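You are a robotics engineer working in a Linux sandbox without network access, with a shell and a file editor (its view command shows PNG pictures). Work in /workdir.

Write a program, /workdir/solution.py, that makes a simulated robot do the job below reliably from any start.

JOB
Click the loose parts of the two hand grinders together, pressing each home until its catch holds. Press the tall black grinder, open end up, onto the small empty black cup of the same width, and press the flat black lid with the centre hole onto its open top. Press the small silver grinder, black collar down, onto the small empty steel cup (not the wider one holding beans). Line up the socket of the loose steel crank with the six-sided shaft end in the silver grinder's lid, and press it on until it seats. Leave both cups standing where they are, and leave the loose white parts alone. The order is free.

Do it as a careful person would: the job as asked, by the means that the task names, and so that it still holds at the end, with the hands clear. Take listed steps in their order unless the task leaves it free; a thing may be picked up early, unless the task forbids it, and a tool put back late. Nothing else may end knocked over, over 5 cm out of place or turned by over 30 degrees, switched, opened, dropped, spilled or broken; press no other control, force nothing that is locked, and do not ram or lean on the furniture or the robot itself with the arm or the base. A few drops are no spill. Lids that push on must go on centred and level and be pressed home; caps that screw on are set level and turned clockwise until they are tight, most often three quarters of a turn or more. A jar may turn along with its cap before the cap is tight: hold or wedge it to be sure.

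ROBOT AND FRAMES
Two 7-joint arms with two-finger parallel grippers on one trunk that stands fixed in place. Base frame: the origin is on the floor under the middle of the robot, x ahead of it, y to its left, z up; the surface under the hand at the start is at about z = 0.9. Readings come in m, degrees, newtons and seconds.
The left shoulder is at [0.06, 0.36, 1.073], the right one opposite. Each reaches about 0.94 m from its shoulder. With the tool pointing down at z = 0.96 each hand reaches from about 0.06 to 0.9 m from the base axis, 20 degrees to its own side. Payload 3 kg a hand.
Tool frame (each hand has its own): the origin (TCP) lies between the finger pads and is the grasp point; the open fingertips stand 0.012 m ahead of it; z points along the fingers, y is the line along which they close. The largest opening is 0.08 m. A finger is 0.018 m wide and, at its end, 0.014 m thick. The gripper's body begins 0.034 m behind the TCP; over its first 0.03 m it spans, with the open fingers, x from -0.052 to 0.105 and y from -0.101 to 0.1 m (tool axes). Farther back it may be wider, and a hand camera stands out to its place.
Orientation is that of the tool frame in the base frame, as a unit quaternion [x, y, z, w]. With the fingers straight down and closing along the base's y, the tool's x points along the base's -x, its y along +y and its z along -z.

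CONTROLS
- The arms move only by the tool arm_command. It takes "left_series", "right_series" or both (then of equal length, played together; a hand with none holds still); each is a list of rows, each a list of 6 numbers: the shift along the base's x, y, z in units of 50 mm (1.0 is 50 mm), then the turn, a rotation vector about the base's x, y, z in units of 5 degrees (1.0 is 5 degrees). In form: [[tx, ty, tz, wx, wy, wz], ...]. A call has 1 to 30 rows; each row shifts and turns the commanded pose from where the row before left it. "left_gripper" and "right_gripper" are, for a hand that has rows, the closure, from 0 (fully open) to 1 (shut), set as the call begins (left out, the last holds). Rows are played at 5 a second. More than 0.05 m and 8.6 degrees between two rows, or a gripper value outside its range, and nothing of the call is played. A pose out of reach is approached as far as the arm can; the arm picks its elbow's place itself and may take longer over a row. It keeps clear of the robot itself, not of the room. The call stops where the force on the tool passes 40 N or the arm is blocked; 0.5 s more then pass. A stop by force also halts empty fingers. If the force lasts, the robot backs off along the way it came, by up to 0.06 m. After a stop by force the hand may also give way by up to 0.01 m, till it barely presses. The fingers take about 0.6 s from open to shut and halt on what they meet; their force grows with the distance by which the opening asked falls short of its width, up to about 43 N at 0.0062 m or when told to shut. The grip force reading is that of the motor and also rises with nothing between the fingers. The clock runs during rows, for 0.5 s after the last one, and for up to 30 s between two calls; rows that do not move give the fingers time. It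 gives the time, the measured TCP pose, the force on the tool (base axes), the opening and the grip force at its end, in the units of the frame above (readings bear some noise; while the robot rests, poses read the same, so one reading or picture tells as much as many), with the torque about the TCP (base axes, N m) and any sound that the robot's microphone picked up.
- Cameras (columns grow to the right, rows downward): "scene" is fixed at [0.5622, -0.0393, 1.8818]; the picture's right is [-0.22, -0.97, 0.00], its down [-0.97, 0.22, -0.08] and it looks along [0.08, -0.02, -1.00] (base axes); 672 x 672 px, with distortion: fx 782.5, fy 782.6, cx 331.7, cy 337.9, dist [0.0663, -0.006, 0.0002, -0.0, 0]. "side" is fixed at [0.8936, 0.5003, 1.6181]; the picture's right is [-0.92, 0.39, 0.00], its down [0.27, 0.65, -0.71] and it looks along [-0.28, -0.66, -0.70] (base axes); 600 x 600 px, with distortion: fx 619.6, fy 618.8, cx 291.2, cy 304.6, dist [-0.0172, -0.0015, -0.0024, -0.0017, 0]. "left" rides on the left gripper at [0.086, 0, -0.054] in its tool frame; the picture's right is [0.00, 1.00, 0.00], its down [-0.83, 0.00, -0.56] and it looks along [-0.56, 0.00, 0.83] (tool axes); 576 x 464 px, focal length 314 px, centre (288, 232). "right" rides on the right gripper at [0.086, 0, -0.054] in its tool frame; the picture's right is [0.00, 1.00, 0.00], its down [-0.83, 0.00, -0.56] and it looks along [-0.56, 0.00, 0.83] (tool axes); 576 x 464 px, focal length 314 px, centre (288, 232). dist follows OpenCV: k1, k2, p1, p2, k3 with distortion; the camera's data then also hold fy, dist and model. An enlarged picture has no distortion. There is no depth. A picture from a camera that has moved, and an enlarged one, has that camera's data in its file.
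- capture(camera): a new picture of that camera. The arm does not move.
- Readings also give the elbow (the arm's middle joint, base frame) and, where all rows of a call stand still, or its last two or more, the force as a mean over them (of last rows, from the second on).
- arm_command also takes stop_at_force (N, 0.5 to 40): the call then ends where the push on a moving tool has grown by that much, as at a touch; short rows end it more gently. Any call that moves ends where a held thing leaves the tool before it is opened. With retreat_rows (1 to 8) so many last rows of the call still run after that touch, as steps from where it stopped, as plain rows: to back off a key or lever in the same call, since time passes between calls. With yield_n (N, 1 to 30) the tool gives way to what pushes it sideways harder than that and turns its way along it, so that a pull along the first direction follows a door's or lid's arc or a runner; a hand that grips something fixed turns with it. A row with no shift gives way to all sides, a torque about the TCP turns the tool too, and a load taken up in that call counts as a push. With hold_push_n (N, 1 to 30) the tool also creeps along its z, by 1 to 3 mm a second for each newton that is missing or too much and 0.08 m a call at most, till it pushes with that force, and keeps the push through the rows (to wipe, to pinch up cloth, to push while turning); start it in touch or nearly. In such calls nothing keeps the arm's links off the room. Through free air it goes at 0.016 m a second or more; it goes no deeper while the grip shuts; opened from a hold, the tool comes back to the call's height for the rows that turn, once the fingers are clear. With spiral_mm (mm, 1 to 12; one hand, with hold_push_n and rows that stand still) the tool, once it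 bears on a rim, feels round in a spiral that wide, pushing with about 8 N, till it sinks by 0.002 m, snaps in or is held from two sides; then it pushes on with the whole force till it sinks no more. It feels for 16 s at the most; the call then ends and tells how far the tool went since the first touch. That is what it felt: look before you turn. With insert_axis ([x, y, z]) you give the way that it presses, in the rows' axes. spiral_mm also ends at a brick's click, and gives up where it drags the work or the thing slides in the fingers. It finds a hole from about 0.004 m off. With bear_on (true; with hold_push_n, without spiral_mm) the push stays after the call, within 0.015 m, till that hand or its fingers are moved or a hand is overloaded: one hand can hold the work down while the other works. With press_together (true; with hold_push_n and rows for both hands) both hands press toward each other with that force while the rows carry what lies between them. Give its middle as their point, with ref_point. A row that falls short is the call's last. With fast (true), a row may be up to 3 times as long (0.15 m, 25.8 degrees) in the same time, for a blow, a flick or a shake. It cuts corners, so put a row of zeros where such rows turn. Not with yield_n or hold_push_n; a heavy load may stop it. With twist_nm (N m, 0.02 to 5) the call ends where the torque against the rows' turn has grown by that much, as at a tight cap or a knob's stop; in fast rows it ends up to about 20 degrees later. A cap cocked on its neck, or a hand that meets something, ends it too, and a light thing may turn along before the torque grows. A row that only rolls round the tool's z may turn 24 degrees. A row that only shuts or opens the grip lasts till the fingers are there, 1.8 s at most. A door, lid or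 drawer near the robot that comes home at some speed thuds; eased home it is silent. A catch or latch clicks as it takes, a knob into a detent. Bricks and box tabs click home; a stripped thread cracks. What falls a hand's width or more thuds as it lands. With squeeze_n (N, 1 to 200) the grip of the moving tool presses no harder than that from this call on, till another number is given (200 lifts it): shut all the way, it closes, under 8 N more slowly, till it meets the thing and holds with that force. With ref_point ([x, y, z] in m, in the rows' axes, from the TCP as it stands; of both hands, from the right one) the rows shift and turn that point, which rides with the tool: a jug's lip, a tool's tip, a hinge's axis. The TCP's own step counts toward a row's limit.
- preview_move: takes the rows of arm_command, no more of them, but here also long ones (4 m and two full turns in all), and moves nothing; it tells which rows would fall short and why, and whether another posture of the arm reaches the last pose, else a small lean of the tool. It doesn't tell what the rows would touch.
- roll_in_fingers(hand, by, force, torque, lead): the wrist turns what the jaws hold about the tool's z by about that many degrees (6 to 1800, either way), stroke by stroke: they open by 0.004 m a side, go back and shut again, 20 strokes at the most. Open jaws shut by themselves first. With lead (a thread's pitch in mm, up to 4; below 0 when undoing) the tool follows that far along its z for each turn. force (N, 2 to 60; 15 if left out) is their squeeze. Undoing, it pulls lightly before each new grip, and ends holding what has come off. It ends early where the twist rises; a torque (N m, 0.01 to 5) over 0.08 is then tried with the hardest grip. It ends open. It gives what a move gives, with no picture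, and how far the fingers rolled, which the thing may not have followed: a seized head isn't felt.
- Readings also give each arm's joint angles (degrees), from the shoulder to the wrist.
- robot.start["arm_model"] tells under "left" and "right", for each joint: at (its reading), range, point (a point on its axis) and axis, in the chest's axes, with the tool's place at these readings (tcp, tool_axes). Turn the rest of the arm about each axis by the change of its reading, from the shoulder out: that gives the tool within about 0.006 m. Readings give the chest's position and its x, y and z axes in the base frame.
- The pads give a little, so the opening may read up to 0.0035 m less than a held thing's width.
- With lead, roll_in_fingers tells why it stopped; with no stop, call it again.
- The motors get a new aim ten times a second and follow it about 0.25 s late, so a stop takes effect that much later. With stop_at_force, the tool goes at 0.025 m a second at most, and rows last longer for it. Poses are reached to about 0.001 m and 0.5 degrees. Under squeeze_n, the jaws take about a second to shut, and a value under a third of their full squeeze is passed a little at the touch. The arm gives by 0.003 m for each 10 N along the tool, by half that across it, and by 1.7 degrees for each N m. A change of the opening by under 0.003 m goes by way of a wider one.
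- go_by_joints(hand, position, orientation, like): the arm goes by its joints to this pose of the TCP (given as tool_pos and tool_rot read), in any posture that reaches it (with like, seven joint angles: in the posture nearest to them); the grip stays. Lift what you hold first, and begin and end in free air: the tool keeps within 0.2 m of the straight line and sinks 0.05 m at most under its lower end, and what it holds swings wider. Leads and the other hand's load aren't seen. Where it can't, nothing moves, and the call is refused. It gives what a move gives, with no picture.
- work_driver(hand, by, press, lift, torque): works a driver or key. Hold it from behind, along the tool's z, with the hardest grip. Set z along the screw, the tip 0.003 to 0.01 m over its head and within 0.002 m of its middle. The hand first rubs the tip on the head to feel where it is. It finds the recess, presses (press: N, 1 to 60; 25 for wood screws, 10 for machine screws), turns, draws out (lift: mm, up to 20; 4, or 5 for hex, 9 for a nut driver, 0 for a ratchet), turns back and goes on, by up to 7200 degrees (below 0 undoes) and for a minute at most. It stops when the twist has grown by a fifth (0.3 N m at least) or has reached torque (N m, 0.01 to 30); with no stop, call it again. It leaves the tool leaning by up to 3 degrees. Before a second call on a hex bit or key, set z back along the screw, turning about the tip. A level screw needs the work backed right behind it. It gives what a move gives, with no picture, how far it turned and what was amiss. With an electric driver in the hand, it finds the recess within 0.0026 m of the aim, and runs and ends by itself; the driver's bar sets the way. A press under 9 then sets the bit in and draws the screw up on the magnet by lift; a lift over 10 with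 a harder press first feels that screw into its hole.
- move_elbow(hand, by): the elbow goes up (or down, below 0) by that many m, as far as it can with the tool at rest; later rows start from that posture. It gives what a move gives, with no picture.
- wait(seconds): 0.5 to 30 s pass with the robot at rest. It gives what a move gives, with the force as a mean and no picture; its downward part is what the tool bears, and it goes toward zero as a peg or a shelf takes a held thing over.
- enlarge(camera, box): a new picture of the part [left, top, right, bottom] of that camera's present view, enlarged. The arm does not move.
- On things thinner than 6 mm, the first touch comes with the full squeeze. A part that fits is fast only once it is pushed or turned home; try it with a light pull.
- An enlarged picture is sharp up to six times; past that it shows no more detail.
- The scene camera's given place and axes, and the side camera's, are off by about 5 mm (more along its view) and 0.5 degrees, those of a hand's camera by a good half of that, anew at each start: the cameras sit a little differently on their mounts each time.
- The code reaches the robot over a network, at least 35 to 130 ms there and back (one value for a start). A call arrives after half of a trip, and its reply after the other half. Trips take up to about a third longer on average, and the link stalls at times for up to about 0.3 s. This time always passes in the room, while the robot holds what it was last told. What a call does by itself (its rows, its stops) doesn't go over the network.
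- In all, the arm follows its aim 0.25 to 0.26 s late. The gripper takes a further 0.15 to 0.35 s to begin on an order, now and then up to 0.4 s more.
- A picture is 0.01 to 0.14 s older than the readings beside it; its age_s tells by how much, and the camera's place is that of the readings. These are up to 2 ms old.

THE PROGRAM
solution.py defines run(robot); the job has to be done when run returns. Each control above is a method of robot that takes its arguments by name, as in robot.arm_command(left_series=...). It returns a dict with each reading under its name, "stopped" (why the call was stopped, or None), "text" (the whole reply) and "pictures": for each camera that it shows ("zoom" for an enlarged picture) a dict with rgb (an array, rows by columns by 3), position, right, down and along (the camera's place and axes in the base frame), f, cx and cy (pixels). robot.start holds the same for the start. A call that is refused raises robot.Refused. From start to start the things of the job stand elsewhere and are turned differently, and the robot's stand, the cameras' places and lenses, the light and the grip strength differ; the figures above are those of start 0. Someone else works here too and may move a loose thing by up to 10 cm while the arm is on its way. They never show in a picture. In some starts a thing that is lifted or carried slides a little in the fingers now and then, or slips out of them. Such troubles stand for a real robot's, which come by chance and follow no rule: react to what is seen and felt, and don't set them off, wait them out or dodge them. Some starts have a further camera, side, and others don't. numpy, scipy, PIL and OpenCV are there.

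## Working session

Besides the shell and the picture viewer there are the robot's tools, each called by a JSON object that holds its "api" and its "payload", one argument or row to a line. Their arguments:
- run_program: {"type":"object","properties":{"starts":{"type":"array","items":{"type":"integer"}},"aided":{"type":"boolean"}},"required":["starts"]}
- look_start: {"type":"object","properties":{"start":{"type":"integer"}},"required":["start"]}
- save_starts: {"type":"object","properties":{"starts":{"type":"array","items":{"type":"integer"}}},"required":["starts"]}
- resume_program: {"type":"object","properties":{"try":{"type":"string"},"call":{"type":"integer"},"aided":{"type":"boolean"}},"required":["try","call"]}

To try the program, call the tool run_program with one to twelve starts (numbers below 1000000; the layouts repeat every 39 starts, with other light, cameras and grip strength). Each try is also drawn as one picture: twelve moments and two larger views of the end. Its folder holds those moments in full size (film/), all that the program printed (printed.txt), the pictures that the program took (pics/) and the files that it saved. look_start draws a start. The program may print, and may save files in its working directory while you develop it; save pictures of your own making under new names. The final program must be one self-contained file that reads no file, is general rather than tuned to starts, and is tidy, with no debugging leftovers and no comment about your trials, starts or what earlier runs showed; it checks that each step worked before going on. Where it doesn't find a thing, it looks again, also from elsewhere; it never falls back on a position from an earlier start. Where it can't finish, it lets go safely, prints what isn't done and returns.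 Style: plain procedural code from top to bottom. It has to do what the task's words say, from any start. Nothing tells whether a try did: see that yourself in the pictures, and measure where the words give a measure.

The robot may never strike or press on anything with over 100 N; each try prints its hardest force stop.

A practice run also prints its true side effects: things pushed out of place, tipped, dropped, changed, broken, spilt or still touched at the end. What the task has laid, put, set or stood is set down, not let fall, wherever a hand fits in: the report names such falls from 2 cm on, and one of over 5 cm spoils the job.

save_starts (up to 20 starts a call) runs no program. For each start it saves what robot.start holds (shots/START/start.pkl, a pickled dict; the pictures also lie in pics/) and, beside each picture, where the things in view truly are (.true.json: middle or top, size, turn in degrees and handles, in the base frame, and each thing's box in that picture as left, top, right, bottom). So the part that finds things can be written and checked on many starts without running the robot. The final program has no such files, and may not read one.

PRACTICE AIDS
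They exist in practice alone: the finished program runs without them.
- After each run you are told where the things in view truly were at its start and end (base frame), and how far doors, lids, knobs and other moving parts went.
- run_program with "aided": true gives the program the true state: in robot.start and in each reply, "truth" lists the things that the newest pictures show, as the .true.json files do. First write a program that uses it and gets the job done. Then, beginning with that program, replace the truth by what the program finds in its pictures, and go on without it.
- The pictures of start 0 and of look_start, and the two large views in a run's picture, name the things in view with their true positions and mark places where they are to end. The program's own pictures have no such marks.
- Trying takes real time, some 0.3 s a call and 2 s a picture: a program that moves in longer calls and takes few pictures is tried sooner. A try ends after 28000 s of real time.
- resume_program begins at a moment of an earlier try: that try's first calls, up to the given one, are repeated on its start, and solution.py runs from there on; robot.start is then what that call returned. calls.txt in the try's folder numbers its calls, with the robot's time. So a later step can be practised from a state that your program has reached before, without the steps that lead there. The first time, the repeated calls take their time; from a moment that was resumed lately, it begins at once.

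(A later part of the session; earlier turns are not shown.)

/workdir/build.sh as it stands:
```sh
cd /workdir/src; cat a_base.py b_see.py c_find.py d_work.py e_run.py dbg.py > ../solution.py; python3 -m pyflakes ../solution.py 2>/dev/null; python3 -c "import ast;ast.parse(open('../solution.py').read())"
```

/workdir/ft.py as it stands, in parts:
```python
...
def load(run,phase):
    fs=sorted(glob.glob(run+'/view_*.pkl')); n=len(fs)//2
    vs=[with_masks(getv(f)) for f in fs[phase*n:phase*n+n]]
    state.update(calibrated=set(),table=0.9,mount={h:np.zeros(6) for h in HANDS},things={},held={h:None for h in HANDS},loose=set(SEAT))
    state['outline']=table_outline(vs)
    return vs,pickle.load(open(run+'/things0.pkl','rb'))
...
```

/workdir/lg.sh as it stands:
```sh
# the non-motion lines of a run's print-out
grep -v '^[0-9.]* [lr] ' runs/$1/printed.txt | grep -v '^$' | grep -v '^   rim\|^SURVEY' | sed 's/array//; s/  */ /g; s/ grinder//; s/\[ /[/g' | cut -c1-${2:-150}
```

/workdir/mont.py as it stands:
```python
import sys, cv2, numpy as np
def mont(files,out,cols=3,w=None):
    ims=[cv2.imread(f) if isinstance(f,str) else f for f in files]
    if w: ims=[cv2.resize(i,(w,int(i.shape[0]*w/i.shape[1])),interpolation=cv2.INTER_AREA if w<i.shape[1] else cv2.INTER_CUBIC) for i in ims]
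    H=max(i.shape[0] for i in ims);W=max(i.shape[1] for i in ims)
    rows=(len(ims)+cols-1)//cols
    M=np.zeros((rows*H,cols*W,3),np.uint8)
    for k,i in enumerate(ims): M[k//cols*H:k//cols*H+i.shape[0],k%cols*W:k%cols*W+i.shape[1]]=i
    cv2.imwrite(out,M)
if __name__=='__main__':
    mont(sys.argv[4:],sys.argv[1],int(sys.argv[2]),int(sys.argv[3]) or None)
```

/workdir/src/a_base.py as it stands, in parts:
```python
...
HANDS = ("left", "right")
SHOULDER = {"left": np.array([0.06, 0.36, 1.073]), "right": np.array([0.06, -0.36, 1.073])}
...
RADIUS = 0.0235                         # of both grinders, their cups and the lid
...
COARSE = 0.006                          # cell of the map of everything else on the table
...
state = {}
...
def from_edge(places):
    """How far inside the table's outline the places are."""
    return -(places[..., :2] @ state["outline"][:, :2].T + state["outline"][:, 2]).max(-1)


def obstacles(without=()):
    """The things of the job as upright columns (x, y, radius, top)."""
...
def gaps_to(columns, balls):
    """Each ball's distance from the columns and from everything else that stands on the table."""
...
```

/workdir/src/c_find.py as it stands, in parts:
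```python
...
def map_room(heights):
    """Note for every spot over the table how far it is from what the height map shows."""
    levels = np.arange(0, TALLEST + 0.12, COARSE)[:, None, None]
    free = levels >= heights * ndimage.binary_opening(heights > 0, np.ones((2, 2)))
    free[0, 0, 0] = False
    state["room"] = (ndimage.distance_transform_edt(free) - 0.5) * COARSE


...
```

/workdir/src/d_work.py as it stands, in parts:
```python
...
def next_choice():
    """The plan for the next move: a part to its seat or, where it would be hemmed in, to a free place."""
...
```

View /workdir/v/a.png

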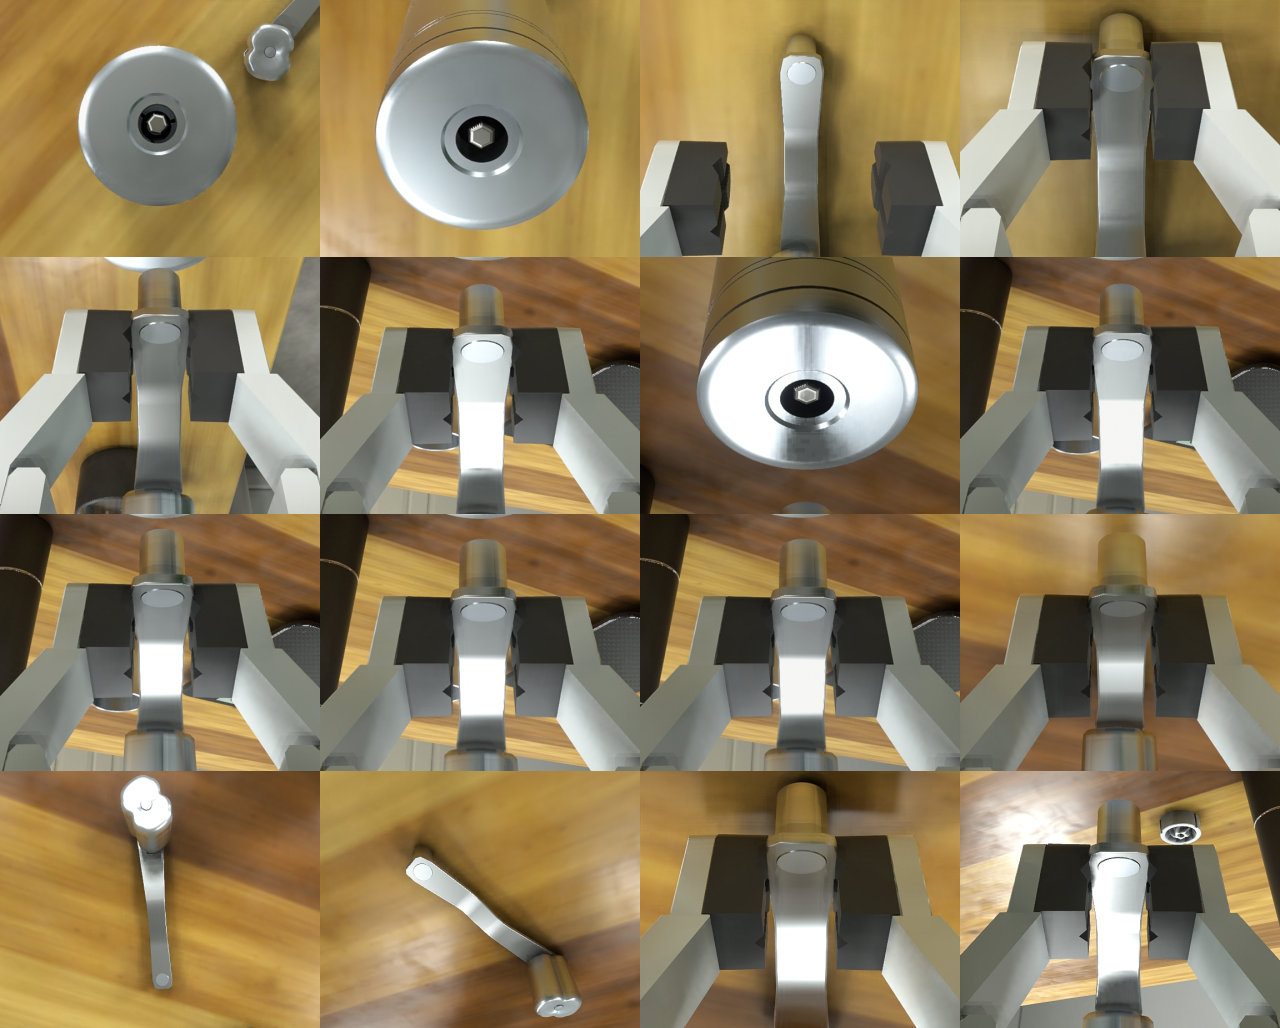

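```bash
cd /workdir && cat > sweep.py <<'EOF'
import os; os.environ['OMP_NUM_THREADS']='1'; os.environ['OPENBLAS_NUM_THREADS']='1'
from dv import *
import time,copy,re
seed=int(sys.argv[1]); rng=np.random.default_rng(seed)
def first_state(run):
    for f in sorted(glob.glob(run+'/view_*.pkl'))[10:40]:
        d=pickle.load(open(f,'rb'))
        if len(d['things'])==6 and len(d['rest']['loose'])==4 and d['rest']['clutter'].any(): return d
runs={}
for r in sorted(glob.glob('runs/0[34]*')):
    if os.path.exists(r+'/view_030.pkl'): runs[int(r.split('start')[1])%39]=r
S={k:first_state(r) for k,r in runs.items()}; S={k:d for k,d in S.items() if d}
print(sorted(S),flush=True)
t0=time.time()
while time.time()-t0<float(sys.argv[2]):
    k=rng.choice(sorted(S)); d=copy.deepcopy({a:S[k][a] for a in ('things','rest','table')})
    state.update(d['rest']); state.update(table=d['table'],things=d['things'],held=dict.fromkeys(HANDS),random=rng,setbacks=0,unreached=[])
    map_room(d['rest']['heights']*COARSE)
    cup=rng.choice(['black cup','steel cup']); a=rng.uniform(0,2*np.pi); p=state['things'][cup]['place']+rng.uniform(.05,.1)*np.array([np.cos(a),np.sin(a),0])
    gap=gaps_to(obstacles(without=[cup]),np.array([[p[0],p[1],state['table']+0.005,RADIUS]]))[0]
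    if gap<0.004 or from_edge(p)<0.03: continue
    reach=min(np.linalg.norm((p-s)[:2]) for s in SHOULDER.values())
    if gap>0.06 and reach<0.82: continue
    state['things'][cup]['place']=p; out=[]; t=time.time()
    try:
        for _ in range(9):
            if not state['loose']: break
            c=next_choice(); n=c['name']; out.append(f"{n[:5]}{'*' if c['aside'] else ''} {c['cost']:.0f}")
            state['things'][n]=dict(zip(('place','axes'),c['put']))
            if n!='crank' and c['put'][1][2,2]>.5: state['things'][n]['axes']=np.eye(3)
            if not c['aside']: state['loose'].remove(n)
    except RuntimeError as e: out.append('FAIL')
    print('OK ' if not state['loose'] else 'BAD',k,cup,p[:2].round(3),f'gap {gap:.3f} reach {reach:.3f}',' | '.join(out),round(time.time()-t),flush=True)
EOF
(python3 sweep.py 1 540 > sw1.txt 2>&1 &) ; python3 sweep.py 2 520 > sw2.txt 2>&1; cat sw1.txt sw2.txt | grep -c OK; cat sw1.txt sw2.txt | grep -v ^OK
```

```text
Still running in the background as job /tmp/bash_jobs.1000/82d4954ddaf4 (pid 10683).
```

```bash
cd /workdir; cat sw1.txt sw2.txt | cut -c1-150
```

```text
[0, 1, 2, 3, 4, 5, 6, 7, 8, 9, 10, 11, 12, 13, 14, 15, 16, 17, 18, 19, 20, 21, 22, 23, 24, 25, 26, 27, 28]
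OK  13 steel cup [ 0.744 -0.142] gap 0.055 reach 0.718 black 10 | lid 17 | silve 0 | crank 5 11
OK  10 steel cup [ 0.645 -0.262] gap 0.052 reach 0.593 black 12 | lid 0 | silve 2 | crank 126 11
OK  1 black cup [0.607 0.379] gap 0.027 reach 0.548 black 14 | lid 42 | silve 2 | crank 2 11
OK  23 black cup [0.63  0.012] gap 0.053 reach 0.668 black 7 | silve 24 | crank 31 | lid 4 9
OK  15 steel cup [ 0.693 -0.017] gap 0.025 reach 0.720 black 21 | lid 45 | silve 0 | crank 5 9
OK  6 steel cup [ 0.601 -0.126] gap 0.011 reach 0.589 black 2 | lid 0 | silve 13 | crank 51 14
OK  22 black cup [0.764 0.1  ] gap 0.055 reach 0.751 black 4 | lid 8 | silve 17 | crank 26 8
OK  1 black cup [0.75  0.336] gap 0.011 reach 0.690 black 30 | lid 89 | silve 2 | crank 2 6
OK  21 black cup [0.65  0.239] gap 0.035 reach 0.603 black 7 | lid 46 | silve 12 | crank 16 10
OK  6 black cup [0.743 0.095] gap 0.044 reach 0.732 black 2 | lid 6 | silve 5 | crank 3 10
OK  19 steel cup [ 0.722 -0.366] gap 0.024 reach 0.662 black 8 | lid 24 | silve 1 | crank 2 10
OK  4 black cup [0.683 0.188] gap 0.053 reach 0.646 black 6 | silve 14 | lid 51 | crank 16 10
OK  12 steel cup [ 0.741 -0.212] gap 0.016 reach 0.697 black 2 | lid 7 | silve 0 | crank 2 11
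OK  27 steel cup [0.865 0.151] gap 0.079 reach 0.831 crank* 3 | silve 32 | black 12 | lid 34 | crank 16 51
BAD 4 steel cup [ 0.976 -0.251] gap 0.076 reach 0.922 black 6 | lid 32 | FAIL 49
OK  7 black cup [0.748 0.029] gap 0.021 reach 0.764 black 12 | lid 9 | silve 2 | crank 73 7
OK  26 black cup [0.711 0.113] gap 0.027 reach 0.696 silve 2 | black 12 | lid 2 | crank 36 8
OK  11 steel cup [ 0.686 -0.274] gap 0.014 reach 0.632 black 65 | lid 28 | silve 0 | crank 25 10
OK  0 steel cup [0.681 0.031] gap 0.058 reach 0.703 silve 2 | black 11 | lid 49 | crank 12 10
OK  9 steel cup [ 0.616 -0.045] gap 0.044 reach 0.639 black 10 | lid 6 | silve 0 | crank 3 8
OK  28 steel cup [ 0.656 -0.18 ] gap 0.031 reach 0.622 crank* 3 | silve 1 | black 16 | lid 26 | crank 1 91
OK  4 steel cup [ 0.923 -0.325] gap 0.131 reach 0.864 silve 19 | black 6 | lid 32 | crank 25 8
OK  5 black cup [0.782 0.341] gap 0.012 reach 0.722 black 49 | lid 86 | silve 4 | crank 8 9
OK  11 black cup [0.804 0.196] gap 0.020 reach 0.762 crank* 27 | black 22 | lid 9 | silve 0 | crank 0 111
OK  24 steel cup [ 0.708 -0.253] gap 0.010 reach 0.657 black 6 | lid 32 | silve 1 | crank 98 10
OK  10 steel cup [ 0.784 -0.337] gap 0.040 reach 0.725 black 12 | lid 0 | silve 3 | crank 4 12
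OK  12 black cup [0.715 0.194] gap 0.052 reach 0.676 black 2 | silve 3 | lid 5 | crank 6 14
[0, 1, 2, 3, 4, 5, 6, 7, 8, 9, 10, 11, 12, 13, 14, 15, 16, 17, 18, 19, 20, 21, 22, 23, 24, 25, 26, 27, 28]
OK  24 black cup [0.643 0.189] gap 0.042 reach 0.607 black 10 | lid 35 | silve 4 | crank 9 15
BAD 4 steel cup [ 0.981 -0.296] gap 0.117 reach 0.923 black 6 | lid 32 | FAIL 55
BAD 18 steel cup [ 0.596 -0.15 ] gap 0.005 reach 0.576 black 2 | lid 5 | silve 16 | FAIL 115
OK  21 steel cup [ 0.951 -0.264] gap 0.072 reach 0.896 black 7 | lid 23 | silve 28 | crank 62 9
OK  16 black cup [0.645 0.266] gap 0.030 reach 0.592 black 7 | silve 0 | lid 45 | crank 51 9
OK  25 steel cup [ 0.599 -0.37 ] gap 0.047 reach 0.539 black 7 | silve 0 | lid 13 | crank 2 8
BAD 11 black cup [0.955 0.194] gap 0.008 reach 0.910 crank* 27 | black 81 | silve 0 | crank 0 | FAIL 187
OK  8 steel cup [ 0.764 -0.339] gap 0.037 reach 0.704 black 23 | lid 5 | silve 0 | crank 2 12
OK  15 black cup [0.866 0.088] gap 0.085 reach 0.851 black 16 | lid 30 | silve 0 | crank 3 11
OK  2 black cup [0.876 0.087] gap 0.071 reach 0.860 black 19 | lid 33 | silve 12 | crank 17 8
OK  20 black cup [0.75  0.094] gap 0.023 reach 0.739 silve 40 | crank 21 | black 30 | lid 6 11
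OK  24 black cup [0.699 0.158] gap 0.030 reach 0.670 silve 4 | black 10 | lid 68 | crank 9 10
OK  16 steel cup [ 0.673 -0.282] gap 0.027 reach 0.618 black 7 | lid 23 | silve 0 | crank 4 13
OK  2 black cup [0.895 0.096] gap 0.092 reach 0.876 black 22 | silve 12 | lid 46 | crank 17 10
OK  21 steel cup [ 0.917 -0.302] gap 0.102 reach 0.859 black 7 | lid 23 | silve 18 | crank 23 11
OK  22 steel cup [0.796 0.018] gap 0.037 reach 0.812 black 2 | silve 18 | lid 1 | crank 23 12
OK  1 black cup [0.671 0.255] gap 0.055 reach 0.620 black 12 | lid 28 | silve 2 | crank 2 8
OK  27 steel cup [0.865 0.12 ] gap 0.086 reach 0.840 crank* 3 | black 12 | lid 34 | silve 32 | crank 19 69
```

```bash
cd /workdir && sh build.sh
```

```text
(no output)
```

{"api": "run_program", "payload": {
  "starts": [105,106,128,95,96,97,98,99,100,101]
}}

```text
start 105: the program ran to its end; ended at 2066 s after 725 calls; force stops 0; side effects: none; picture: runs/055_start105/film.png
truly, at the start (base frame, m): tall grinder catch cup middle [0.824, -0.05, 0.926], turned -89.0 degrees; tall coffee grinder middle [0.76, 0.01, 0.973], turned 90.0 degrees; small grinder catch cup middle [0.832, 0.065, 0.926], turned -29.0 degrees; small grinder hex drive middle [0.74, -0.25, 0.998], turned 90.0 degrees; small grinder lid middle [0.74, -0.25, 1.0], turned 90.0 degrees; small coffee grinder middle [0.74, -0.25, 0.961], turned 90.0 degrees; plunger middle [0.649, 0.455, 1.023], turned 110.0 degrees; small grinder crank handle middle [0.61, -0.131, 0.902], turned 90.0 degrees; tall grinder lid middle [0.72, 0.28, 0.906], turned 90.0 degrees; small grinder crank knob middle [0.61, -0.08, 0.923], turned to -0.0 degrees (shut 0.0, open 360.0); coffee press middle [0.64, 0.48, 0.986], turned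 110.0 degrees; tall grinder shaft middle [0.76, 0.01, 0.957], turned to -0.0 degrees (shut 0.0, open 360.0); tall grinder ring burr middle [0.76, 0.01, 0.918], turned 90.0 degrees; tall grinder cone burr middle [0.76, 0.01, 0.918], turned 90.0 degrees; glass succulent planter middle [0.64, -0.56, 0.942], turned 90.0 degrees
truly, at the end (base frame, m): tall grinder catch cup middle [0.823, -0.05, 0.926], turned -89.0 degrees; tall coffee grinder middle [0.823, -0.05, 1.002], turned 90.0 degrees; small grinder catch cup middle [0.891, 0.041, 0.926], turned -22.0 degrees; small grinder hex drive middle [0.891, 0.041, 1.027], turned 66.0 degrees; plunger middle [0.649, 0.455, 1.023], turned 110.0 degrees; coffee press middle [0.64, 0.48, 0.986], turned 110.0 degrees
truly, parts that move: small grinder crank knob turns from 0 (shut) to 360 (open) degrees: -0 at the start, -0 to -0 on the way, -0 at the end; tall grinder shaft turns from 0 (shut) to 360 (open) degrees: -0 at the start, -0 to -0 on the way, 0 at the end; small grinder shaft turns from 0 (shut) to 360 (open) degrees: -0 at the start, -0 to -0 on the way, -0 at the end; tall grinder burr spring slides from 0 (shut) to 2 (open) mm: 0 at the start, 0 to 0 on the way, 0 at the end; kitchen scale tare button slides from 0 (shut) to 2 (open) mm: -0 at the start, -0 to -0 on the way, -0 at the end

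start 106: the program ran to its end; ended at 604 s after 259 calls; force stops 0; side effects: none; picture: runs/055_start106/film.png
truly, at the start (base frame, m): tall grinder catch cup middle [0.837, 0.027, 0.926], turned -160.0 degrees; tall coffee grinder middle [0.71, 0.01, 0.973], turned 90.0 degrees; small grinder catch cup middle [0.632, -0.097, 0.926], turned -100.0 degrees; small grinder hex drive middle [0.69, -0.25, 0.998], turned 90.0 degrees; small grinder lid middle [0.69, -0.25, 1.0], turned 90.0 degrees; small coffee grinder middle [0.69, -0.25, 0.961], turned 90.0 degrees; tall grinder shaft middle [0.71, 0.01, 0.957], turned to -0.0 degrees (shut 0.0, open 360.0); plunger middle [0.599, 0.455, 1.023], turned 110.0 degrees; tall grinder lid middle [0.67, 0.28, 0.906], turned 90.0 degrees; small grinder crank knob middle [0.56, -0.08, 0.923], turned to -0.0 degrees (shut 0.0, open 360.0); small grinder crank handle middle [0.56, -0.131, 0.902], turned 90.0 degrees; coffee press middle [0.59, 0.48, 0.986], turned 110.0 degrees; glass succulent planter middle [0.59, -0.56, 0.942], turned 90.0 degrees; small grinder click washer middle [0.826, -0.141, 0.902], turned 105.0 degrees; small grinder adjustment nut middle [0.855, -0.162, 0.903], turned 130.0 degrees
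truly, at the end (base frame, m): tall grinder catch cup middle [0.837, 0.028, 0.926], turned -160.0 degrees; tall coffee grinder middle [0.837, 0.028, 1.002], turned 90.0 degrees; small grinder catch cup middle [0.721, -0.088, 0.926], turned -99.0 degrees; small grinder hex drive middle [0.722, -0.088, 1.027], turned 126.0 degrees; plunger middle [0.599, 0.455, 1.023], turned 110.0 degrees; coffee press middle [0.59, 0.48, 0.986], turned 110.0 degrees; glass succulent planter middle [0.59, -0.56, 0.942], turned 90.0 degrees
truly, parts that move: tall grinder shaft turns from 0 (shut) to 360 (open) degrees: -0 at the start, -0 to -0 on the way, -0 at the end; small grinder crank knob turns from 0 (shut) to 360 (open) degrees: -0 at the start, -0 to -0 on the way, -0 at the end; kitchen scale tare button slides from 0 (shut) to 2 (open) mm: -0 at the start, -0 to -0 on the way, -0 at the end; small grinder shaft turns from 0 (shut) to 360 (open) degrees: -0 at the start, -0 to -0 on the way, 0 at the end; tall grinder burr spring slides from 0 (shut) to 2 (open) mm: 0 at the start, 0 to 0 on the way, 0 at the end

start 128: the program ran to its end; ended at 531 s after 254 calls; force stops 0; side effects: none; picture: runs/055_start128/film.png
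truly, at the start (base frame, m): tall grinder catch cup middle [0.884, 0.183, 0.926], turned -16.0 degrees; tall coffee grinder middle [0.76, -0.04, 0.973], turned 90.0 degrees; small grinder catch cup middle [0.615, -0.284, 0.926], turned -78.0 degrees; small grinder hex drive middle [0.74, -0.3, 0.998], turned 90.0 degrees; small grinder lid middle [0.74, -0.3, 1.0], turned 90.0 degrees; small coffee grinder middle [0.74, -0.3, 0.961], turned 90.0 degrees; tall grinder lid middle [0.72, 0.23, 0.906], turned 90.0 degrees; tall grinder shaft middle [0.76, -0.04, 0.957], turned to -0.0 degrees (shut 0.0, open 360.0); plunger middle [0.649, 0.405, 1.023], turned 110.0 degrees; small grinder crank handle middle [0.61, -0.181, 0.902], turned 90.0 degrees; glass succulent planter middle [0.64, -0.61, 0.942], turned 90.0 degrees; small grinder crank knob middle [0.61, -0.13, 0.923], turned to -0.0 degrees (shut 0.0, open 360.0); coffee press middle [0.64, 0.43, 0.986], turned 110.0 degrees
truly, at the end (base frame, m): tall grinder catch cup middle [0.884, 0.184, 0.926], turned -16.0 degrees; tall coffee grinder middle [0.884, 0.184, 1.002], turned 90.0 degrees; small grinder catch cup middle [0.615, -0.283, 0.926], turned -79.0 degrees; small grinder hex drive middle [0.615, -0.283, 1.027], turned 102.0 degrees; small grinder lid middle [0.615, -0.283, 1.03], turned 102.0 degrees; plunger middle [0.649, 0.405, 1.023], turned 110.0 degrees; small grinder crank handle middle [0.661, -0.297, 1.037], turned -17.0 degrees; small coffee grinder middle [0.615, -0.283, 0.99], turned 102.0 degrees; small grinder crank knob middle [0.706, -0.311, 1.067], turned to -0.1 degrees (shut 0.0, open 360.0); coffee press middle [0.64, 0.43, 0.986], turned 110.0 degrees
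truly, parts that move: tall grinder shaft turns from 0 (shut) to 360 (open) degrees: -0 at the start, -0 to -0 on the way, -0 at the end; small grinder crank knob turns from 0 (shut) to 360 (open) degrees: -0 at the start, -0.2 to -0 on the way, -0.1 at the end; kitchen scale tare button slides from 0 (shut) to 2 (open) mm: -0 at the start, -0 to -0 on the way, -0 at the end; tall grinder burr spring slides from 0 (shut) to 2 (open) mm: 0 at the start, 0 to 0 on the way, 0 at the end

start 95: the program ran to its end; ended at 2733 s after 727 calls; force stops 0; side effects: none; picture: runs/055_start95/film.png
truly, at the start (base frame, m): tall grinder catch cup middle [0.623, 0.227, 0.926], turned 146.0 degrees; tall coffee grinder middle [0.76, 0.01, 0.973], turned 90.0 degrees; small grinder catch cup middle [0.762, -0.056, 0.926], turned -101.0 degrees; small grinder hex drive middle [0.74, -0.25, 0.998], turned 90.0 degrees; small grinder lid middle [0.74, -0.25, 1.0], turned 90.0 degrees; small coffee grinder middle [0.74, -0.25, 0.961], turned 90.0 degrees; plunger middle [0.649, 0.455, 1.023], turned 110.0 degrees; small grinder crank handle middle [0.61, -0.131, 0.902], turned 90.0 degrees; small grinder crank knob middle [0.61, -0.08, 0.923], turned to -0.0 degrees (shut 0.0, open 360.0); tall grinder lid middle [0.72, 0.28, 0.906], turned 90.0 degrees; glass succulent planter middle [0.64, -0.56, 0.942], turned 90.0 degrees; coffee press middle [0.64, 0.48, 0.986], turned 110.0 degrees; tall grinder shaft middle [0.76, 0.01, 0.957], turned to -0.0 degrees (shut 0.0, open 360.0); tall grinder ring burr middle [0.76, 0.01, 0.918], turned 90.0 degrees; tall grinder cone burr middle [0.76, 0.01, 0.918], turned 90.0 degrees
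truly, at the end (base frame, m): tall grinder catch cup middle [0.623, 0.227, 0.926], turned 146.0 degrees; tall coffee grinder middle [0.754, -0.02, 0.967], turned 88.0 degrees; small grinder catch cup middle [0.762, -0.061, 0.926], turned -100.0 degrees; small grinder hex drive middle [0.74, -0.25, 0.998], turned 90.0 degrees; plunger middle [0.649, 0.455, 1.023], turned 110.0 degrees; coffee press middle [0.64, 0.48, 0.986], turned 110.0 degrees
truly, parts that move: small grinder crank knob turns from 0 (shut) to 360 (open) degrees: -0 at the start, -0 to -0 on the way, -0 at the end; tall grinder shaft turns from 0 (shut) to 360 (open) degrees: -0 at the start, -0 to -0 on the way, 0 at the end; small grinder shaft turns from 0 (shut) to 360 (open) degrees: -0 at the start, -0 to -0 on the way, -0 at the end; kitchen scale tare button slides from 0 (shut) to 2 (open) mm: -0 at the start, -0 to -0 on the way, -0 at the end; tall grinder burr spring slides from 0 (shut) to 2 (open) mm: 0 at the start, 0 to 0 on the way, 0 at the end

start 96: the program ran to its end; ended at 612 s after 275 calls; force stops 0; side effects: none; picture: runs/055_start96/film.png
truly, at the start (base frame, m): tall grinder catch cup middle [0.57, 0.106, 0.926], turned 166.0 degrees; tall coffee grinder middle [0.71, 0.01, 0.973], turned 90.0 degrees; small grinder catch cup middle [0.617, -0.219, 0.926], turned 81.0 degrees; small grinder hex drive middle [0.69, -0.25, 0.998], turned 90.0 degrees; small grinder lid middle [0.69, -0.25, 1.0], turned 90.0 degrees; tall grinder shaft middle [0.71, 0.01, 0.957], turned to -0.0 degrees (shut 0.0, open 360.0); small coffee grinder middle [0.69, -0.25, 0.961], turned 90.0 degrees; tall grinder lid middle [0.67, 0.28, 0.906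], turned 90.0 degrees; tall grinder ring burr middle [0.71, 0.01, 0.918], turned 90.0 degrees; tall grinder cone burr middle [0.71, 0.01, 0.918], turned 90.0 degrees; small grinder crank handle middle [0.56, -0.131, 0.902], turned 90.0 degrees; plunger middle [0.599, 0.455, 1.023], turned 110.0 degrees; small grinder crank knob middle [0.56, -0.08, 0.923], turned to -0.0 degrees (shut 0.0, open 360.0); glass succulent planter middle [0.59, -0.56, 0.942], turned 90.0 degrees; coffee press middle [0.59, 0.48, 0.986], turned 110.0 degrees; steel dosing cup middle [0.95, 0.17, 0.93], turned 90.0 degrees
truly, at the end (base frame, m): tall grinder catch cup middle [0.57, 0.106, 0.926], turned 166.0 degrees; tall coffee grinder middle [0.57, 0.106, 1.002], turned 85.0 degrees; small grinder catch cup middle [0.616, -0.219, 0.926], turned 81.0 degrees; small grinder hex drive middle [0.616, -0.219, 1.027], turned 87.0 degrees; plunger middle [0.599, 0.455, 1.023], turned 110.0 degrees; small grinder lid middle [0.616, -0.219, 1.03], turned 90.0 degrees; tall grinder lid middle [0.57, 0.106, 1.054], turned 50.0 degrees; coffee press middle [0.59, 0.48, 0.986], turned 110.0 degrees; small grinder crank handle middle [0.661, -0.2, 1.037], turned 23.0 degrees; small coffee grinder middle [0.616, -0.219, 0.99], turned 90.0 degrees; small grinder crank knob middle [0.704, -0.181, 1.067], turned to 0.1 degrees (shut 0.0, open 360.0); glass succulent planter middle [0.59, -0.56, 0.942], turned 90.0 degrees
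truly, parts that move: tall grinder shaft turns from 0 (shut) to 360 (open) degrees: -0 at the start, -0 to -0 on the way, -0 at the end; small grinder crank knob turns from 0 (shut) to 360 (open) degrees: -0 at the start, -0 to 0.1 on the way, 0.1 at the end; kitchen scale tare button slides from 0 (shut) to 2 (open) mm: -0 at the start, -0 to -0 on the way, -0 at the end; small grinder shaft turns from 0 (shut) to 360 (open) degrees: -0 at the start, -0 to -0 on the way, -0 at the end

start 97: the program ran to its end; ended at 467 s after 219 calls; force stops 0; side effects: none; picture: runs/055_start97/film.png
truly, at the start (base frame, m): tall grinder catch cup middle [0.641, 0.172, 0.926], turned -112.0 degrees; tall coffee grinder middle [0.76, -0.04, 0.973], turned 90.0 degrees; small grinder catch cup middle [0.637, -0.391, 0.926], turned -179.0 degrees; small grinder hex drive middle [0.74, -0.3, 0.998], turned 90.0 degrees; plunger middle [0.649, 0.405, 1.023], turned 110.0 degrees; small grinder crank handle middle [0.61, -0.181, 0.902], turned 90.0 degrees; small grinder crank knob middle [0.61, -0.13, 0.923], turned to -0.0 degrees (shut 0.0, open 360.0); small grinder lid middle [0.74, -0.3, 1.0], turned 90.0 degrees; tall grinder lid middle [0.72, 0.23, 0.906], turned 90.0 degrees; small coffee grinder middle [0.74, -0.3, 0.961], turned 90.0 degrees; coffee press middle [0.64, 0.43, 0.986], turned 110.0 degrees; tall grinder shaft middle [0.76, -0.04, 0.957], turned to -0.0 degrees (shut 0.0, open 360.0); tall grinder ring burr middle [0.76, -0.04, 0.918], turned 90.0 degrees; tall grinder cone burr middle [0.76, -0.04, 0.918], turned 90.0 degrees
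truly, at the end (base frame, m): tall grinder catch cup middle [0.64, 0.172, 0.926], turned -112.0 degrees; tall coffee grinder middle [0.64, 0.172, 1.002], turned 114.0 degrees; small grinder catch cup middle [0.637, -0.391, 0.926], turned -179.0 degrees; small grinder hex drive middle [0.637, -0.391, 1.027], turned 90.0 degrees; small grinder lid middle [0.637, -0.391, 1.03], turned 90.0 degrees; plunger middle [0.649, 0.405, 1.023], turned 110.0 degrees; small grinder crank handle middle [0.679, -0.416, 1.037], turned -31.0 degrees; small coffee grinder middle [0.637, -0.391, 0.99], turned 90.0 degrees; tall grinder lid middle [0.64, 0.172, 1.055], turned 90.0 degrees; small grinder crank knob middle [0.719, -0.44, 1.067], turned to 0.0 degrees (shut 0.0, open 360.0); coffee press middle [0.64, 0.43, 0.986], turned 110.0 degrees; tall grinder shaft middle [0.64, 0.172, 0.987], turned to 0.0 degrees (shut 0.0, open 360.0)
truly, parts that move: small grinder crank knob turns from 0 (shut) to 360 (open) degrees: -0 at the start, -0 to -0 on the way, 0 at the end; tall grinder shaft turns from 0 (shut) to 360 (open) degrees: -0 at the start, -0 to -0 on the way, 0 at the end

start 98: the program ran to its end; ended at 530 s after 255 calls; force stops 0; side effects: none; picture: runs/055_start98/film.png
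truly, at the start (base frame, m): tall grinder catch cup middle [0.701, 0.127, 0.926], turned -25.0 degrees; tall coffee grinder middle [0.76, -0.04, 0.973], turned 90.0 degrees; small grinder catch cup middle [0.792, 0.036, 0.926], turned 92.0 degrees; small grinder hex drive middle [0.74, -0.3, 0.998], turned 90.0 degrees; plunger middle [0.649, 0.405, 1.023], turned 110.0 degrees; small grinder lid middle [0.74, -0.3, 1.0], turned 90.0 degrees; small grinder crank handle middle [0.61, -0.181, 0.902], turned 90.0 degrees; small coffee grinder middle [0.74, -0.3, 0.961], turned 90.0 degrees; small grinder crank knob middle [0.61, -0.13, 0.923], turned to -0.0 degrees (shut 0.0, open 360.0); coffee press middle [0.64, 0.43, 0.986], turned 110.0 degrees; tall grinder lid middle [0.72, 0.23, 0.906], turned 90.0 degrees; tall grinder shaft middle [0.76, -0.04, 0.957], turned to -0.0 degrees (shut 0.0, open 360.0); glass succulent planter middle [0.64, -0.61, 0.942], turned 90.0 degrees
truly, at the end (base frame, m): tall grinder catch cup middle [0.7, 0.128, 0.926], turned -25.0 degrees; tall coffee grinder middle [0.7, 0.128, 1.002], turned 90.0 degrees; small grinder catch cup middle [0.792, 0.036, 0.926], turned 92.0 degrees; small grinder hex drive middle [0.792, 0.036, 1.027], turned 150.0 degrees; plunger middle [0.649, 0.405, 1.023], turned 110.0 degrees; coffee press middle [0.64, 0.43, 0.986], turned 110.0 degrees; tall grinder lid middle [0.7, 0.128, 1.054], turned 30.0 degrees
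truly, parts that move: small grinder crank knob turns from 0 (shut) to 360 (open) degrees: -0 at the start, -0.1 to -0 on the way, -0.1 at the end; tall grinder shaft turns from 0 (shut) to 360 (open) degrees: -0 at the start, -0 to -0 on the way, -0 at the end; kitchen scale tare button slides from 0 (shut) to 2 (open) mm: -0 at the start, -0 to -0 on the way, -0 at the end; small grinder shaft turns from 0 (shut) to 360 (open) degrees: -0 at the start, -0 to -0 on the way, -0 at the end

start 99: the program ran to its end; ended at 559 s after 287 calls; force stops 0; side effects: none; picture: runs/055_start99/film.png
truly, at the start (base frame, m): tall grinder catch cup middle [0.605, 0.151, 0.926], turned 17.0 degrees; tall coffee grinder middle [0.76, 0.01, 0.973], turned 90.0 degrees; small grinder catch cup middle [0.873, -0.259, 0.926], turned -138.0 degrees; small grinder lid middle [0.74, -0.25, 1.0], turned 90.0 degrees; plunger middle [0.649, 0.455, 1.023], turned 110.0 degrees; small coffee grinder middle [0.74, -0.25, 0.961], turned 90.0 degrees; tall grinder lid middle [0.72, 0.28, 0.906], turned 90.0 degrees; coffee press middle [0.64, 0.48, 0.986], turned 110.0 degrees; small grinder crank handle middle [0.61, -0.131, 0.902], turned 90.0 degrees; glass succulent planter middle [0.64, -0.56, 0.942], turned 90.0 degrees; small grinder crank knob middle [0.61, -0.08, 0.923], turned to -0.0 degrees (shut 0.0, open 360.0); tall grinder ring burr middle [0.76, 0.01, 0.918], turned 90.0 degrees; tall grinder cone burr middle [0.76, 0.01, 0.918], turned 90.0 degrees
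truly, at the end (base frame, m): tall grinder catch cup middle [0.605, 0.151, 0.926], turned 17.0 degrees; tall coffee grinder middle [0.605, 0.151, 1.002], turned 90.0 degrees; small grinder catch cup middle [0.873, -0.259, 0.926], turned -137.0 degrees; small grinder hex drive middle [0.873, -0.258, 1.027], turned 90.0 degrees; plunger middle [0.649, 0.455, 1.023], turned 110.0 degrees; tall grinder lid middle [0.605, 0.151, 1.054], turned 92.0 degrees; coffee press middle [0.64, 0.48, 0.986], turned 110.0 degrees
truly, parts that move: small grinder crank knob turns from 0 (shut) to 360 (open) degrees: -0 at the start, -0 to -0 on the way, -0 at the end; tall grinder shaft turns from 0 (shut) to 360 (open) degrees: -0 at the start, -0 to -0 on the way, -0 at the end; small grinder shaft turns from 0 (shut) to 360 (open) degrees: -0 at the start, -0 to -0 on the way, -0 at the end

start 100: the program ran to its end; ended at 475 s after 206 calls; force stops 0; side effects: none; picture: runs/055_start100/film.png
truly, at the start (base frame, m): tall grinder catch cup middle [0.681, 0.084, 0.926], turned -141.0 degrees; tall coffee grinder middle [0.71, 0.01, 0.973], turned 90.0 degrees; small grinder catch cup middle [0.836, -0.028, 0.926], turned 9.0 degrees; small grinder hex drive middle [0.69, -0.25, 0.998], turned 90.0 degrees; small grinder lid middle [0.69, -0.25, 1.0], turned 90.0 degrees; small coffee grinder middle [0.69, -0.25, 0.961], turned 90.0 degrees; tall grinder lid middle [0.67, 0.28, 0.906], turned 90.0 degrees; tall grinder shaft middle [0.71, 0.01, 0.957], turned to -0.0 degrees (shut 0.0, open 360.0); plunger middle [0.599, 0.455, 1.023], turned 110.0 degrees; small grinder crank knob middle [0.56, -0.08, 0.923], turned to -0.0 degrees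 (shut 0.0, open 360.0); tall grinder ring burr middle [0.71, 0.01, 0.918], turned 90.0 degrees; tall grinder cone burr middle [0.71, 0.01, 0.918], turned 90.0 degrees; small grinder crank handle middle [0.56, -0.131, 0.902], turned 90.0 degrees; coffee press middle [0.59, 0.48, 0.986], turned 110.0 degrees; small grinder click washer middle [0.826, -0.141, 0.902], turned 105.0 degrees; small grinder adjustment nut middle [0.855, -0.162, 0.903], turned 130.0 degrees
truly, at the end (base frame, m): tall grinder catch cup middle [0.681, 0.084, 0.926], turned -141.0 degrees; tall coffee grinder middle [0.681, 0.084, 1.002], turned 90.0 degrees; small grinder catch cup middle [0.836, -0.028, 0.926], turned 9.0 degrees; small grinder hex drive middle [0.836, -0.028, 1.027], turned 90.0 degrees; plunger middle [0.599, 0.455, 1.023], turned 110.0 degrees; coffee press middle [0.59, 0.48, 0.986], turned 110.0 degrees; glass succulent planter middle [0.59, -0.56, 0.942], turned 90.0 degrees
truly, parts that move: tall grinder shaft turns from 0 (shut) to 360 (open) degrees: -0 at the start, -0 to -0 on the way, -0 at the end; small grinder crank knob turns from 0 (shut) to 360 (open) degrees: -0 at the start, -0 to -0 on the way, -0 at the end; kitchen scale tare button slides from 0 (shut) to 2 (open) mm: -0 at the start, -0 to -0 on the way, -0 at the end; small grinder shaft turns from 0 (shut) to 360 (open) degrees: -0 at the start, -0 to -0 on the way, -0 at the end

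start 101: the program ran to its end; ended at 491 s after 226 calls; force stops 0; side effects: none; picture: runs/055_start101/film.png
truly, at the start (base frame, m): tall grinder catch cup middle [0.603, 0.098, 0.926], turned -38.0 degrees; tall coffee grinder middle [0.76, 0.01, 0.973], turned 90.0 degrees; small grinder catch cup middle [0.83, 0.036, 0.926], turned -78.0 degrees; small grinder hex drive middle [0.74, -0.25, 0.998], turned 90.0 degrees; small grinder lid middle [0.74, -0.25, 1.0], turned 90.0 degrees; small coffee grinder middle [0.74, -0.25, 0.961], turned 90.0 degrees; small grinder crank handle middle [0.61, -0.131, 0.902], turned 90.0 degrees; plunger middle [0.649, 0.455, 1.023], turned 110.0 degrees; small grinder crank knob middle [0.61, -0.08, 0.923], turned to -0.0 degrees (shut 0.0, open 360.0); tall grinder shaft middle [0.76, 0.01, 0.957], turned to -0.0 degrees (shut 0.0, open 360.0); tall grinder lid middle [0.72, 0.28, 0.906], turned 90.0 degrees; glass succulent planter middle [0.64, -0.56, 0.942], turned 90.0 degrees; coffee press middle [0.64, 0.48, 0.986], turned 110.0 degrees
truly, at the end (base frame, m): tall grinder catch cup middle [0.604, 0.098, 0.926], turned -38.0 degrees; tall coffee grinder middle [0.604, 0.098, 1.002], turned 90.0 degrees; small grinder catch cup middle [0.829, 0.036, 0.926], turned -78.0 degrees; small grinder hex drive middle [0.829, 0.036, 1.027], turned 137.0 degrees; plunger middle [0.649, 0.455, 1.023], turned 110.0 degrees; tall grinder lid middle [0.604, 0.098, 1.054], turned 78.0 degrees; coffee press middle [0.64, 0.48, 0.986], turned 110.0 degrees
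truly, parts that move: small grinder crank knob turns from 0 (shut) to 360 (open) degrees: -0 at the start, -0 to 0.2 on the way, 0.2 at the end; tall grinder shaft turns from 0 (shut) to 360 (open) degrees: -0 at the start, -0 to -0 on the way, -0 at the end
```

```bash
cd /workdir; for r in runs/055*; do echo $r $(grep -c DONE $r/printed.txt) $(grep "^ERR" $r/printed.txt | cut -c5-60 | uniq -c | tr '\n' ';'); done; sh lg.sh 055_start95 140 | head -70
```

```text
runs/055_start100 4
runs/055_start101 4
runs/055_start105 3 1 the steel cup is not where it was seen; 19 no loose part can be reached;
runs/055_start106 4 1 the steel cup is not where it was seen;
runs/055_start128 4
runs/055_start95 0 1 the black grinder slipped out of the fingers; 1 the steel cup is not where it was seen; 18 no loose part can be reached;
runs/055_start96 4 1 the lid slipped out of the fingers;
runs/055_start97 4
runs/055_start98 4
runs/055_start99 4
 found black cup [0.624 0.226 0.952] 0.48 0.13
 found steel cup [0.764 -0.056 0.952] 0.36 0.53
 found lid [0.72 0.28 0.913] 0.52 0.65
 found silver [0.742 -0.25 1.006] 0.5 1.28
 found black [0.762 0.01 1.022] 0.46 0.15
 cal right silver [740.14 -249.78 1006.28 23.19 0.45 1.22 -2.12 -1.21 1.64 1.42] 0.28
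 lying crank 18 [610.3 -178.07 915.15] (np.float64(90.0), [-0.2, 0.0, 1.0]) 0.63 [0.63 0.63 0.62 0.34 0.34 0.31 0.27]
PLAN black left 15 7 36 None
 cal left black cup [623.01 227.18 951.95 23.56 -0.32 -0.3 1.77 -2.85 -2.35 1.51] 0.287
 top black cup [622.79 227.29 951.59 23.59] 0.069
 top black [760.14 10.16 1021.87 23.64] 0.195
 again black 31 [1.07 -0.25 -0.7 ] 0.0 0.66 0.46
 grip black 32 tip [0.53 -0.03 0.05] turn [-0.1 0.1 -0. ] 0.69 0.41 []
setback: the black slipped out of the fingers
ERR the black slipped out of the fingers
 found black cup [0.624 0.228 0.951] 0.53 0.14
 found steel cup [0.762 -0.058 0.951] 0.35 0.43
 found lid [0.72 0.28 0.912] 0.46 0.65
 found silver [0.742 -0.25 1.005] 0.42 1.27
 found black [0.4 -0.72 1.022] 0.0 1.11
 lying crank 43 [610.29 -178.1 915.12] (np.float64(90.1), [-0.2, 0.0, 1.0]) 0.6 [0.58 0.58 0.57 0.31 0.3 0.3 0.27]
PLAN silver right 20 64 101 None
setback: the steel cup is not where it was seen
ERR the steel cup is not where it was seen
 found black cup [0.624 0.228 0.951] 0.54 0.14
 found steel cup [0.4 -0.72 0.951] 0.02 1.04
 found lid [0.72 0.28 0.912] 0.45 0.65
 found silver [0.742 -0.25 1.005] 0.42 1.28
 found black [0.4 -0.72 1.022] 0.0 1.1
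 lying black 57 [775.12 -92.91 925.59] (np.float64(-80.5), [-1.0, 0.0, 0.0]) 0.14 [0.13 0.13 0.13 0.11 0.11 0.1 0.1 ]
 lying black 59 [744.75 -32. 923.83] (np.float64(125.3), [-1.0, 0.0, 0.0]) 0.12 [0.11 0.11 0.1 0.08 0.06 0.06]
 lying crank 61 [610.12 -178.1 915.08] (np.float64(90.0), [-0.2, 0.0, 1.0]) 0.67 [0.65 0.65 0.64 0.36 0.35 0.31 0.27]
setback: no loose part can be reached
ERR no loose part can be reached
 found black cup [0.624 0.228 0.951] 0.53 0.14
 found steel cup [0.4 -0.72 0.951] 0.01 1.05
 found lid [0.72 0.28 0.912] 0.45 0.64
 found silver [0.742 -0.25 1.005] 0.41 1.27
 found black [0.4 -0.72 1.022] 0.0 1.11
 lying black 73 [791.47 -82.01 923.06] (np.float64(-59.4), [-1.0, 0.0, 0.0]) 0.14 [0.13 0.13 0.12 0.12 0.11 0.11 0.1 ]
 lying crank 75 [610.37 -178.16 914.99] (np.float64(89.9), [-0.2, 0.0, 1.0]) 0.76 [0.75 0.74 0.74 0.35 0.35 0.31 0.31]
setback: no loose part can be reached
ERR no loose part can be reached
 found black cup [0.624 0.228 0.951] 0.54 0.14
 found steel cup [0.4 -0.72 0.951] 0.01 1.04
 found lid [0.72 0.28 0.912] 0.44 0.64
 found silver [0.742 -0.25 1.005] 0.43 1.29
 found black [0.4 -0.72 1.022] 0.0 1.11
 lying black 87 [735.85 -84.42 926.77] (np.float64(-126.2), [-1.0, 0.0, 0.0]) 0.13 [0.12 0.12 0.12 0.12 0.11 0.11 0.11]
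 lying crank 89 [610.22 -177.86 915.51] (np.float64(90.1), [-0.2, 0.0, 1.0]) 0.65 [0.58 0.57 0.57 0.32 0.31 0.28 0.28]
setback: no loose part can be reached
ERR no loose part can be reached
 found black cup [0.624 0.228 0.951] 0.54 0.14
 found steel cup [0.4 -0.72 0.951] 0.01 1.03
 found lid [0.72 0.28 0.912] 0.45 0.64
 found silver [0.742 -0.25 1.005] 0.42 1.21
 found black [0.4 -0.72 1.022] 0.0 1.12
 lying black 101 [714.91 -21.67 922.26] (np.float64(163.2), [-1.0, 0.0, 0.0]) 0.13 [0.11 0.11 0.11 0.11 0.11 0.11 0.1 ]
 lying crank 103 [610.32 -178.17 914.86] (np.float64(90.1), [-0.2, 0.0, 1.0]) 0.63 [0.63 0.62 0.61 0.31 0.31 0.27 0.27]
setback: no loose part can be reached
ERR no loose part can be reached
 found black cup [0.624 0.228 0.951] 0.53 0.14
 found steel cup [1.012 0.166 0.951] 0.3 0.45
 found lid [0.72 0.28 0.912] 0.46 0.64
 found silver [0.742 -0.25 1.005] 0.43 1.28
 found black [0.4 -0.72 1.022] 0.0 1.12
 lying black 115 [707.65 -26.4 921.13] (np.float64(156.2), [-1.0, 0.0, 0.0]) 0.13 [0.12 0.11 0.11 0.11 0.1 0.1 0.1 ]
 lying crank 117 [610.4 -178.12 914.78] (np.float64(90.1), [-0.2, 0.0, 1.0]) 0.65 [0.64 0.64 0.63 0.33 0.33 0.31 0.27]
setback: no loose part can be reached
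ERR no loose part can be reached
```

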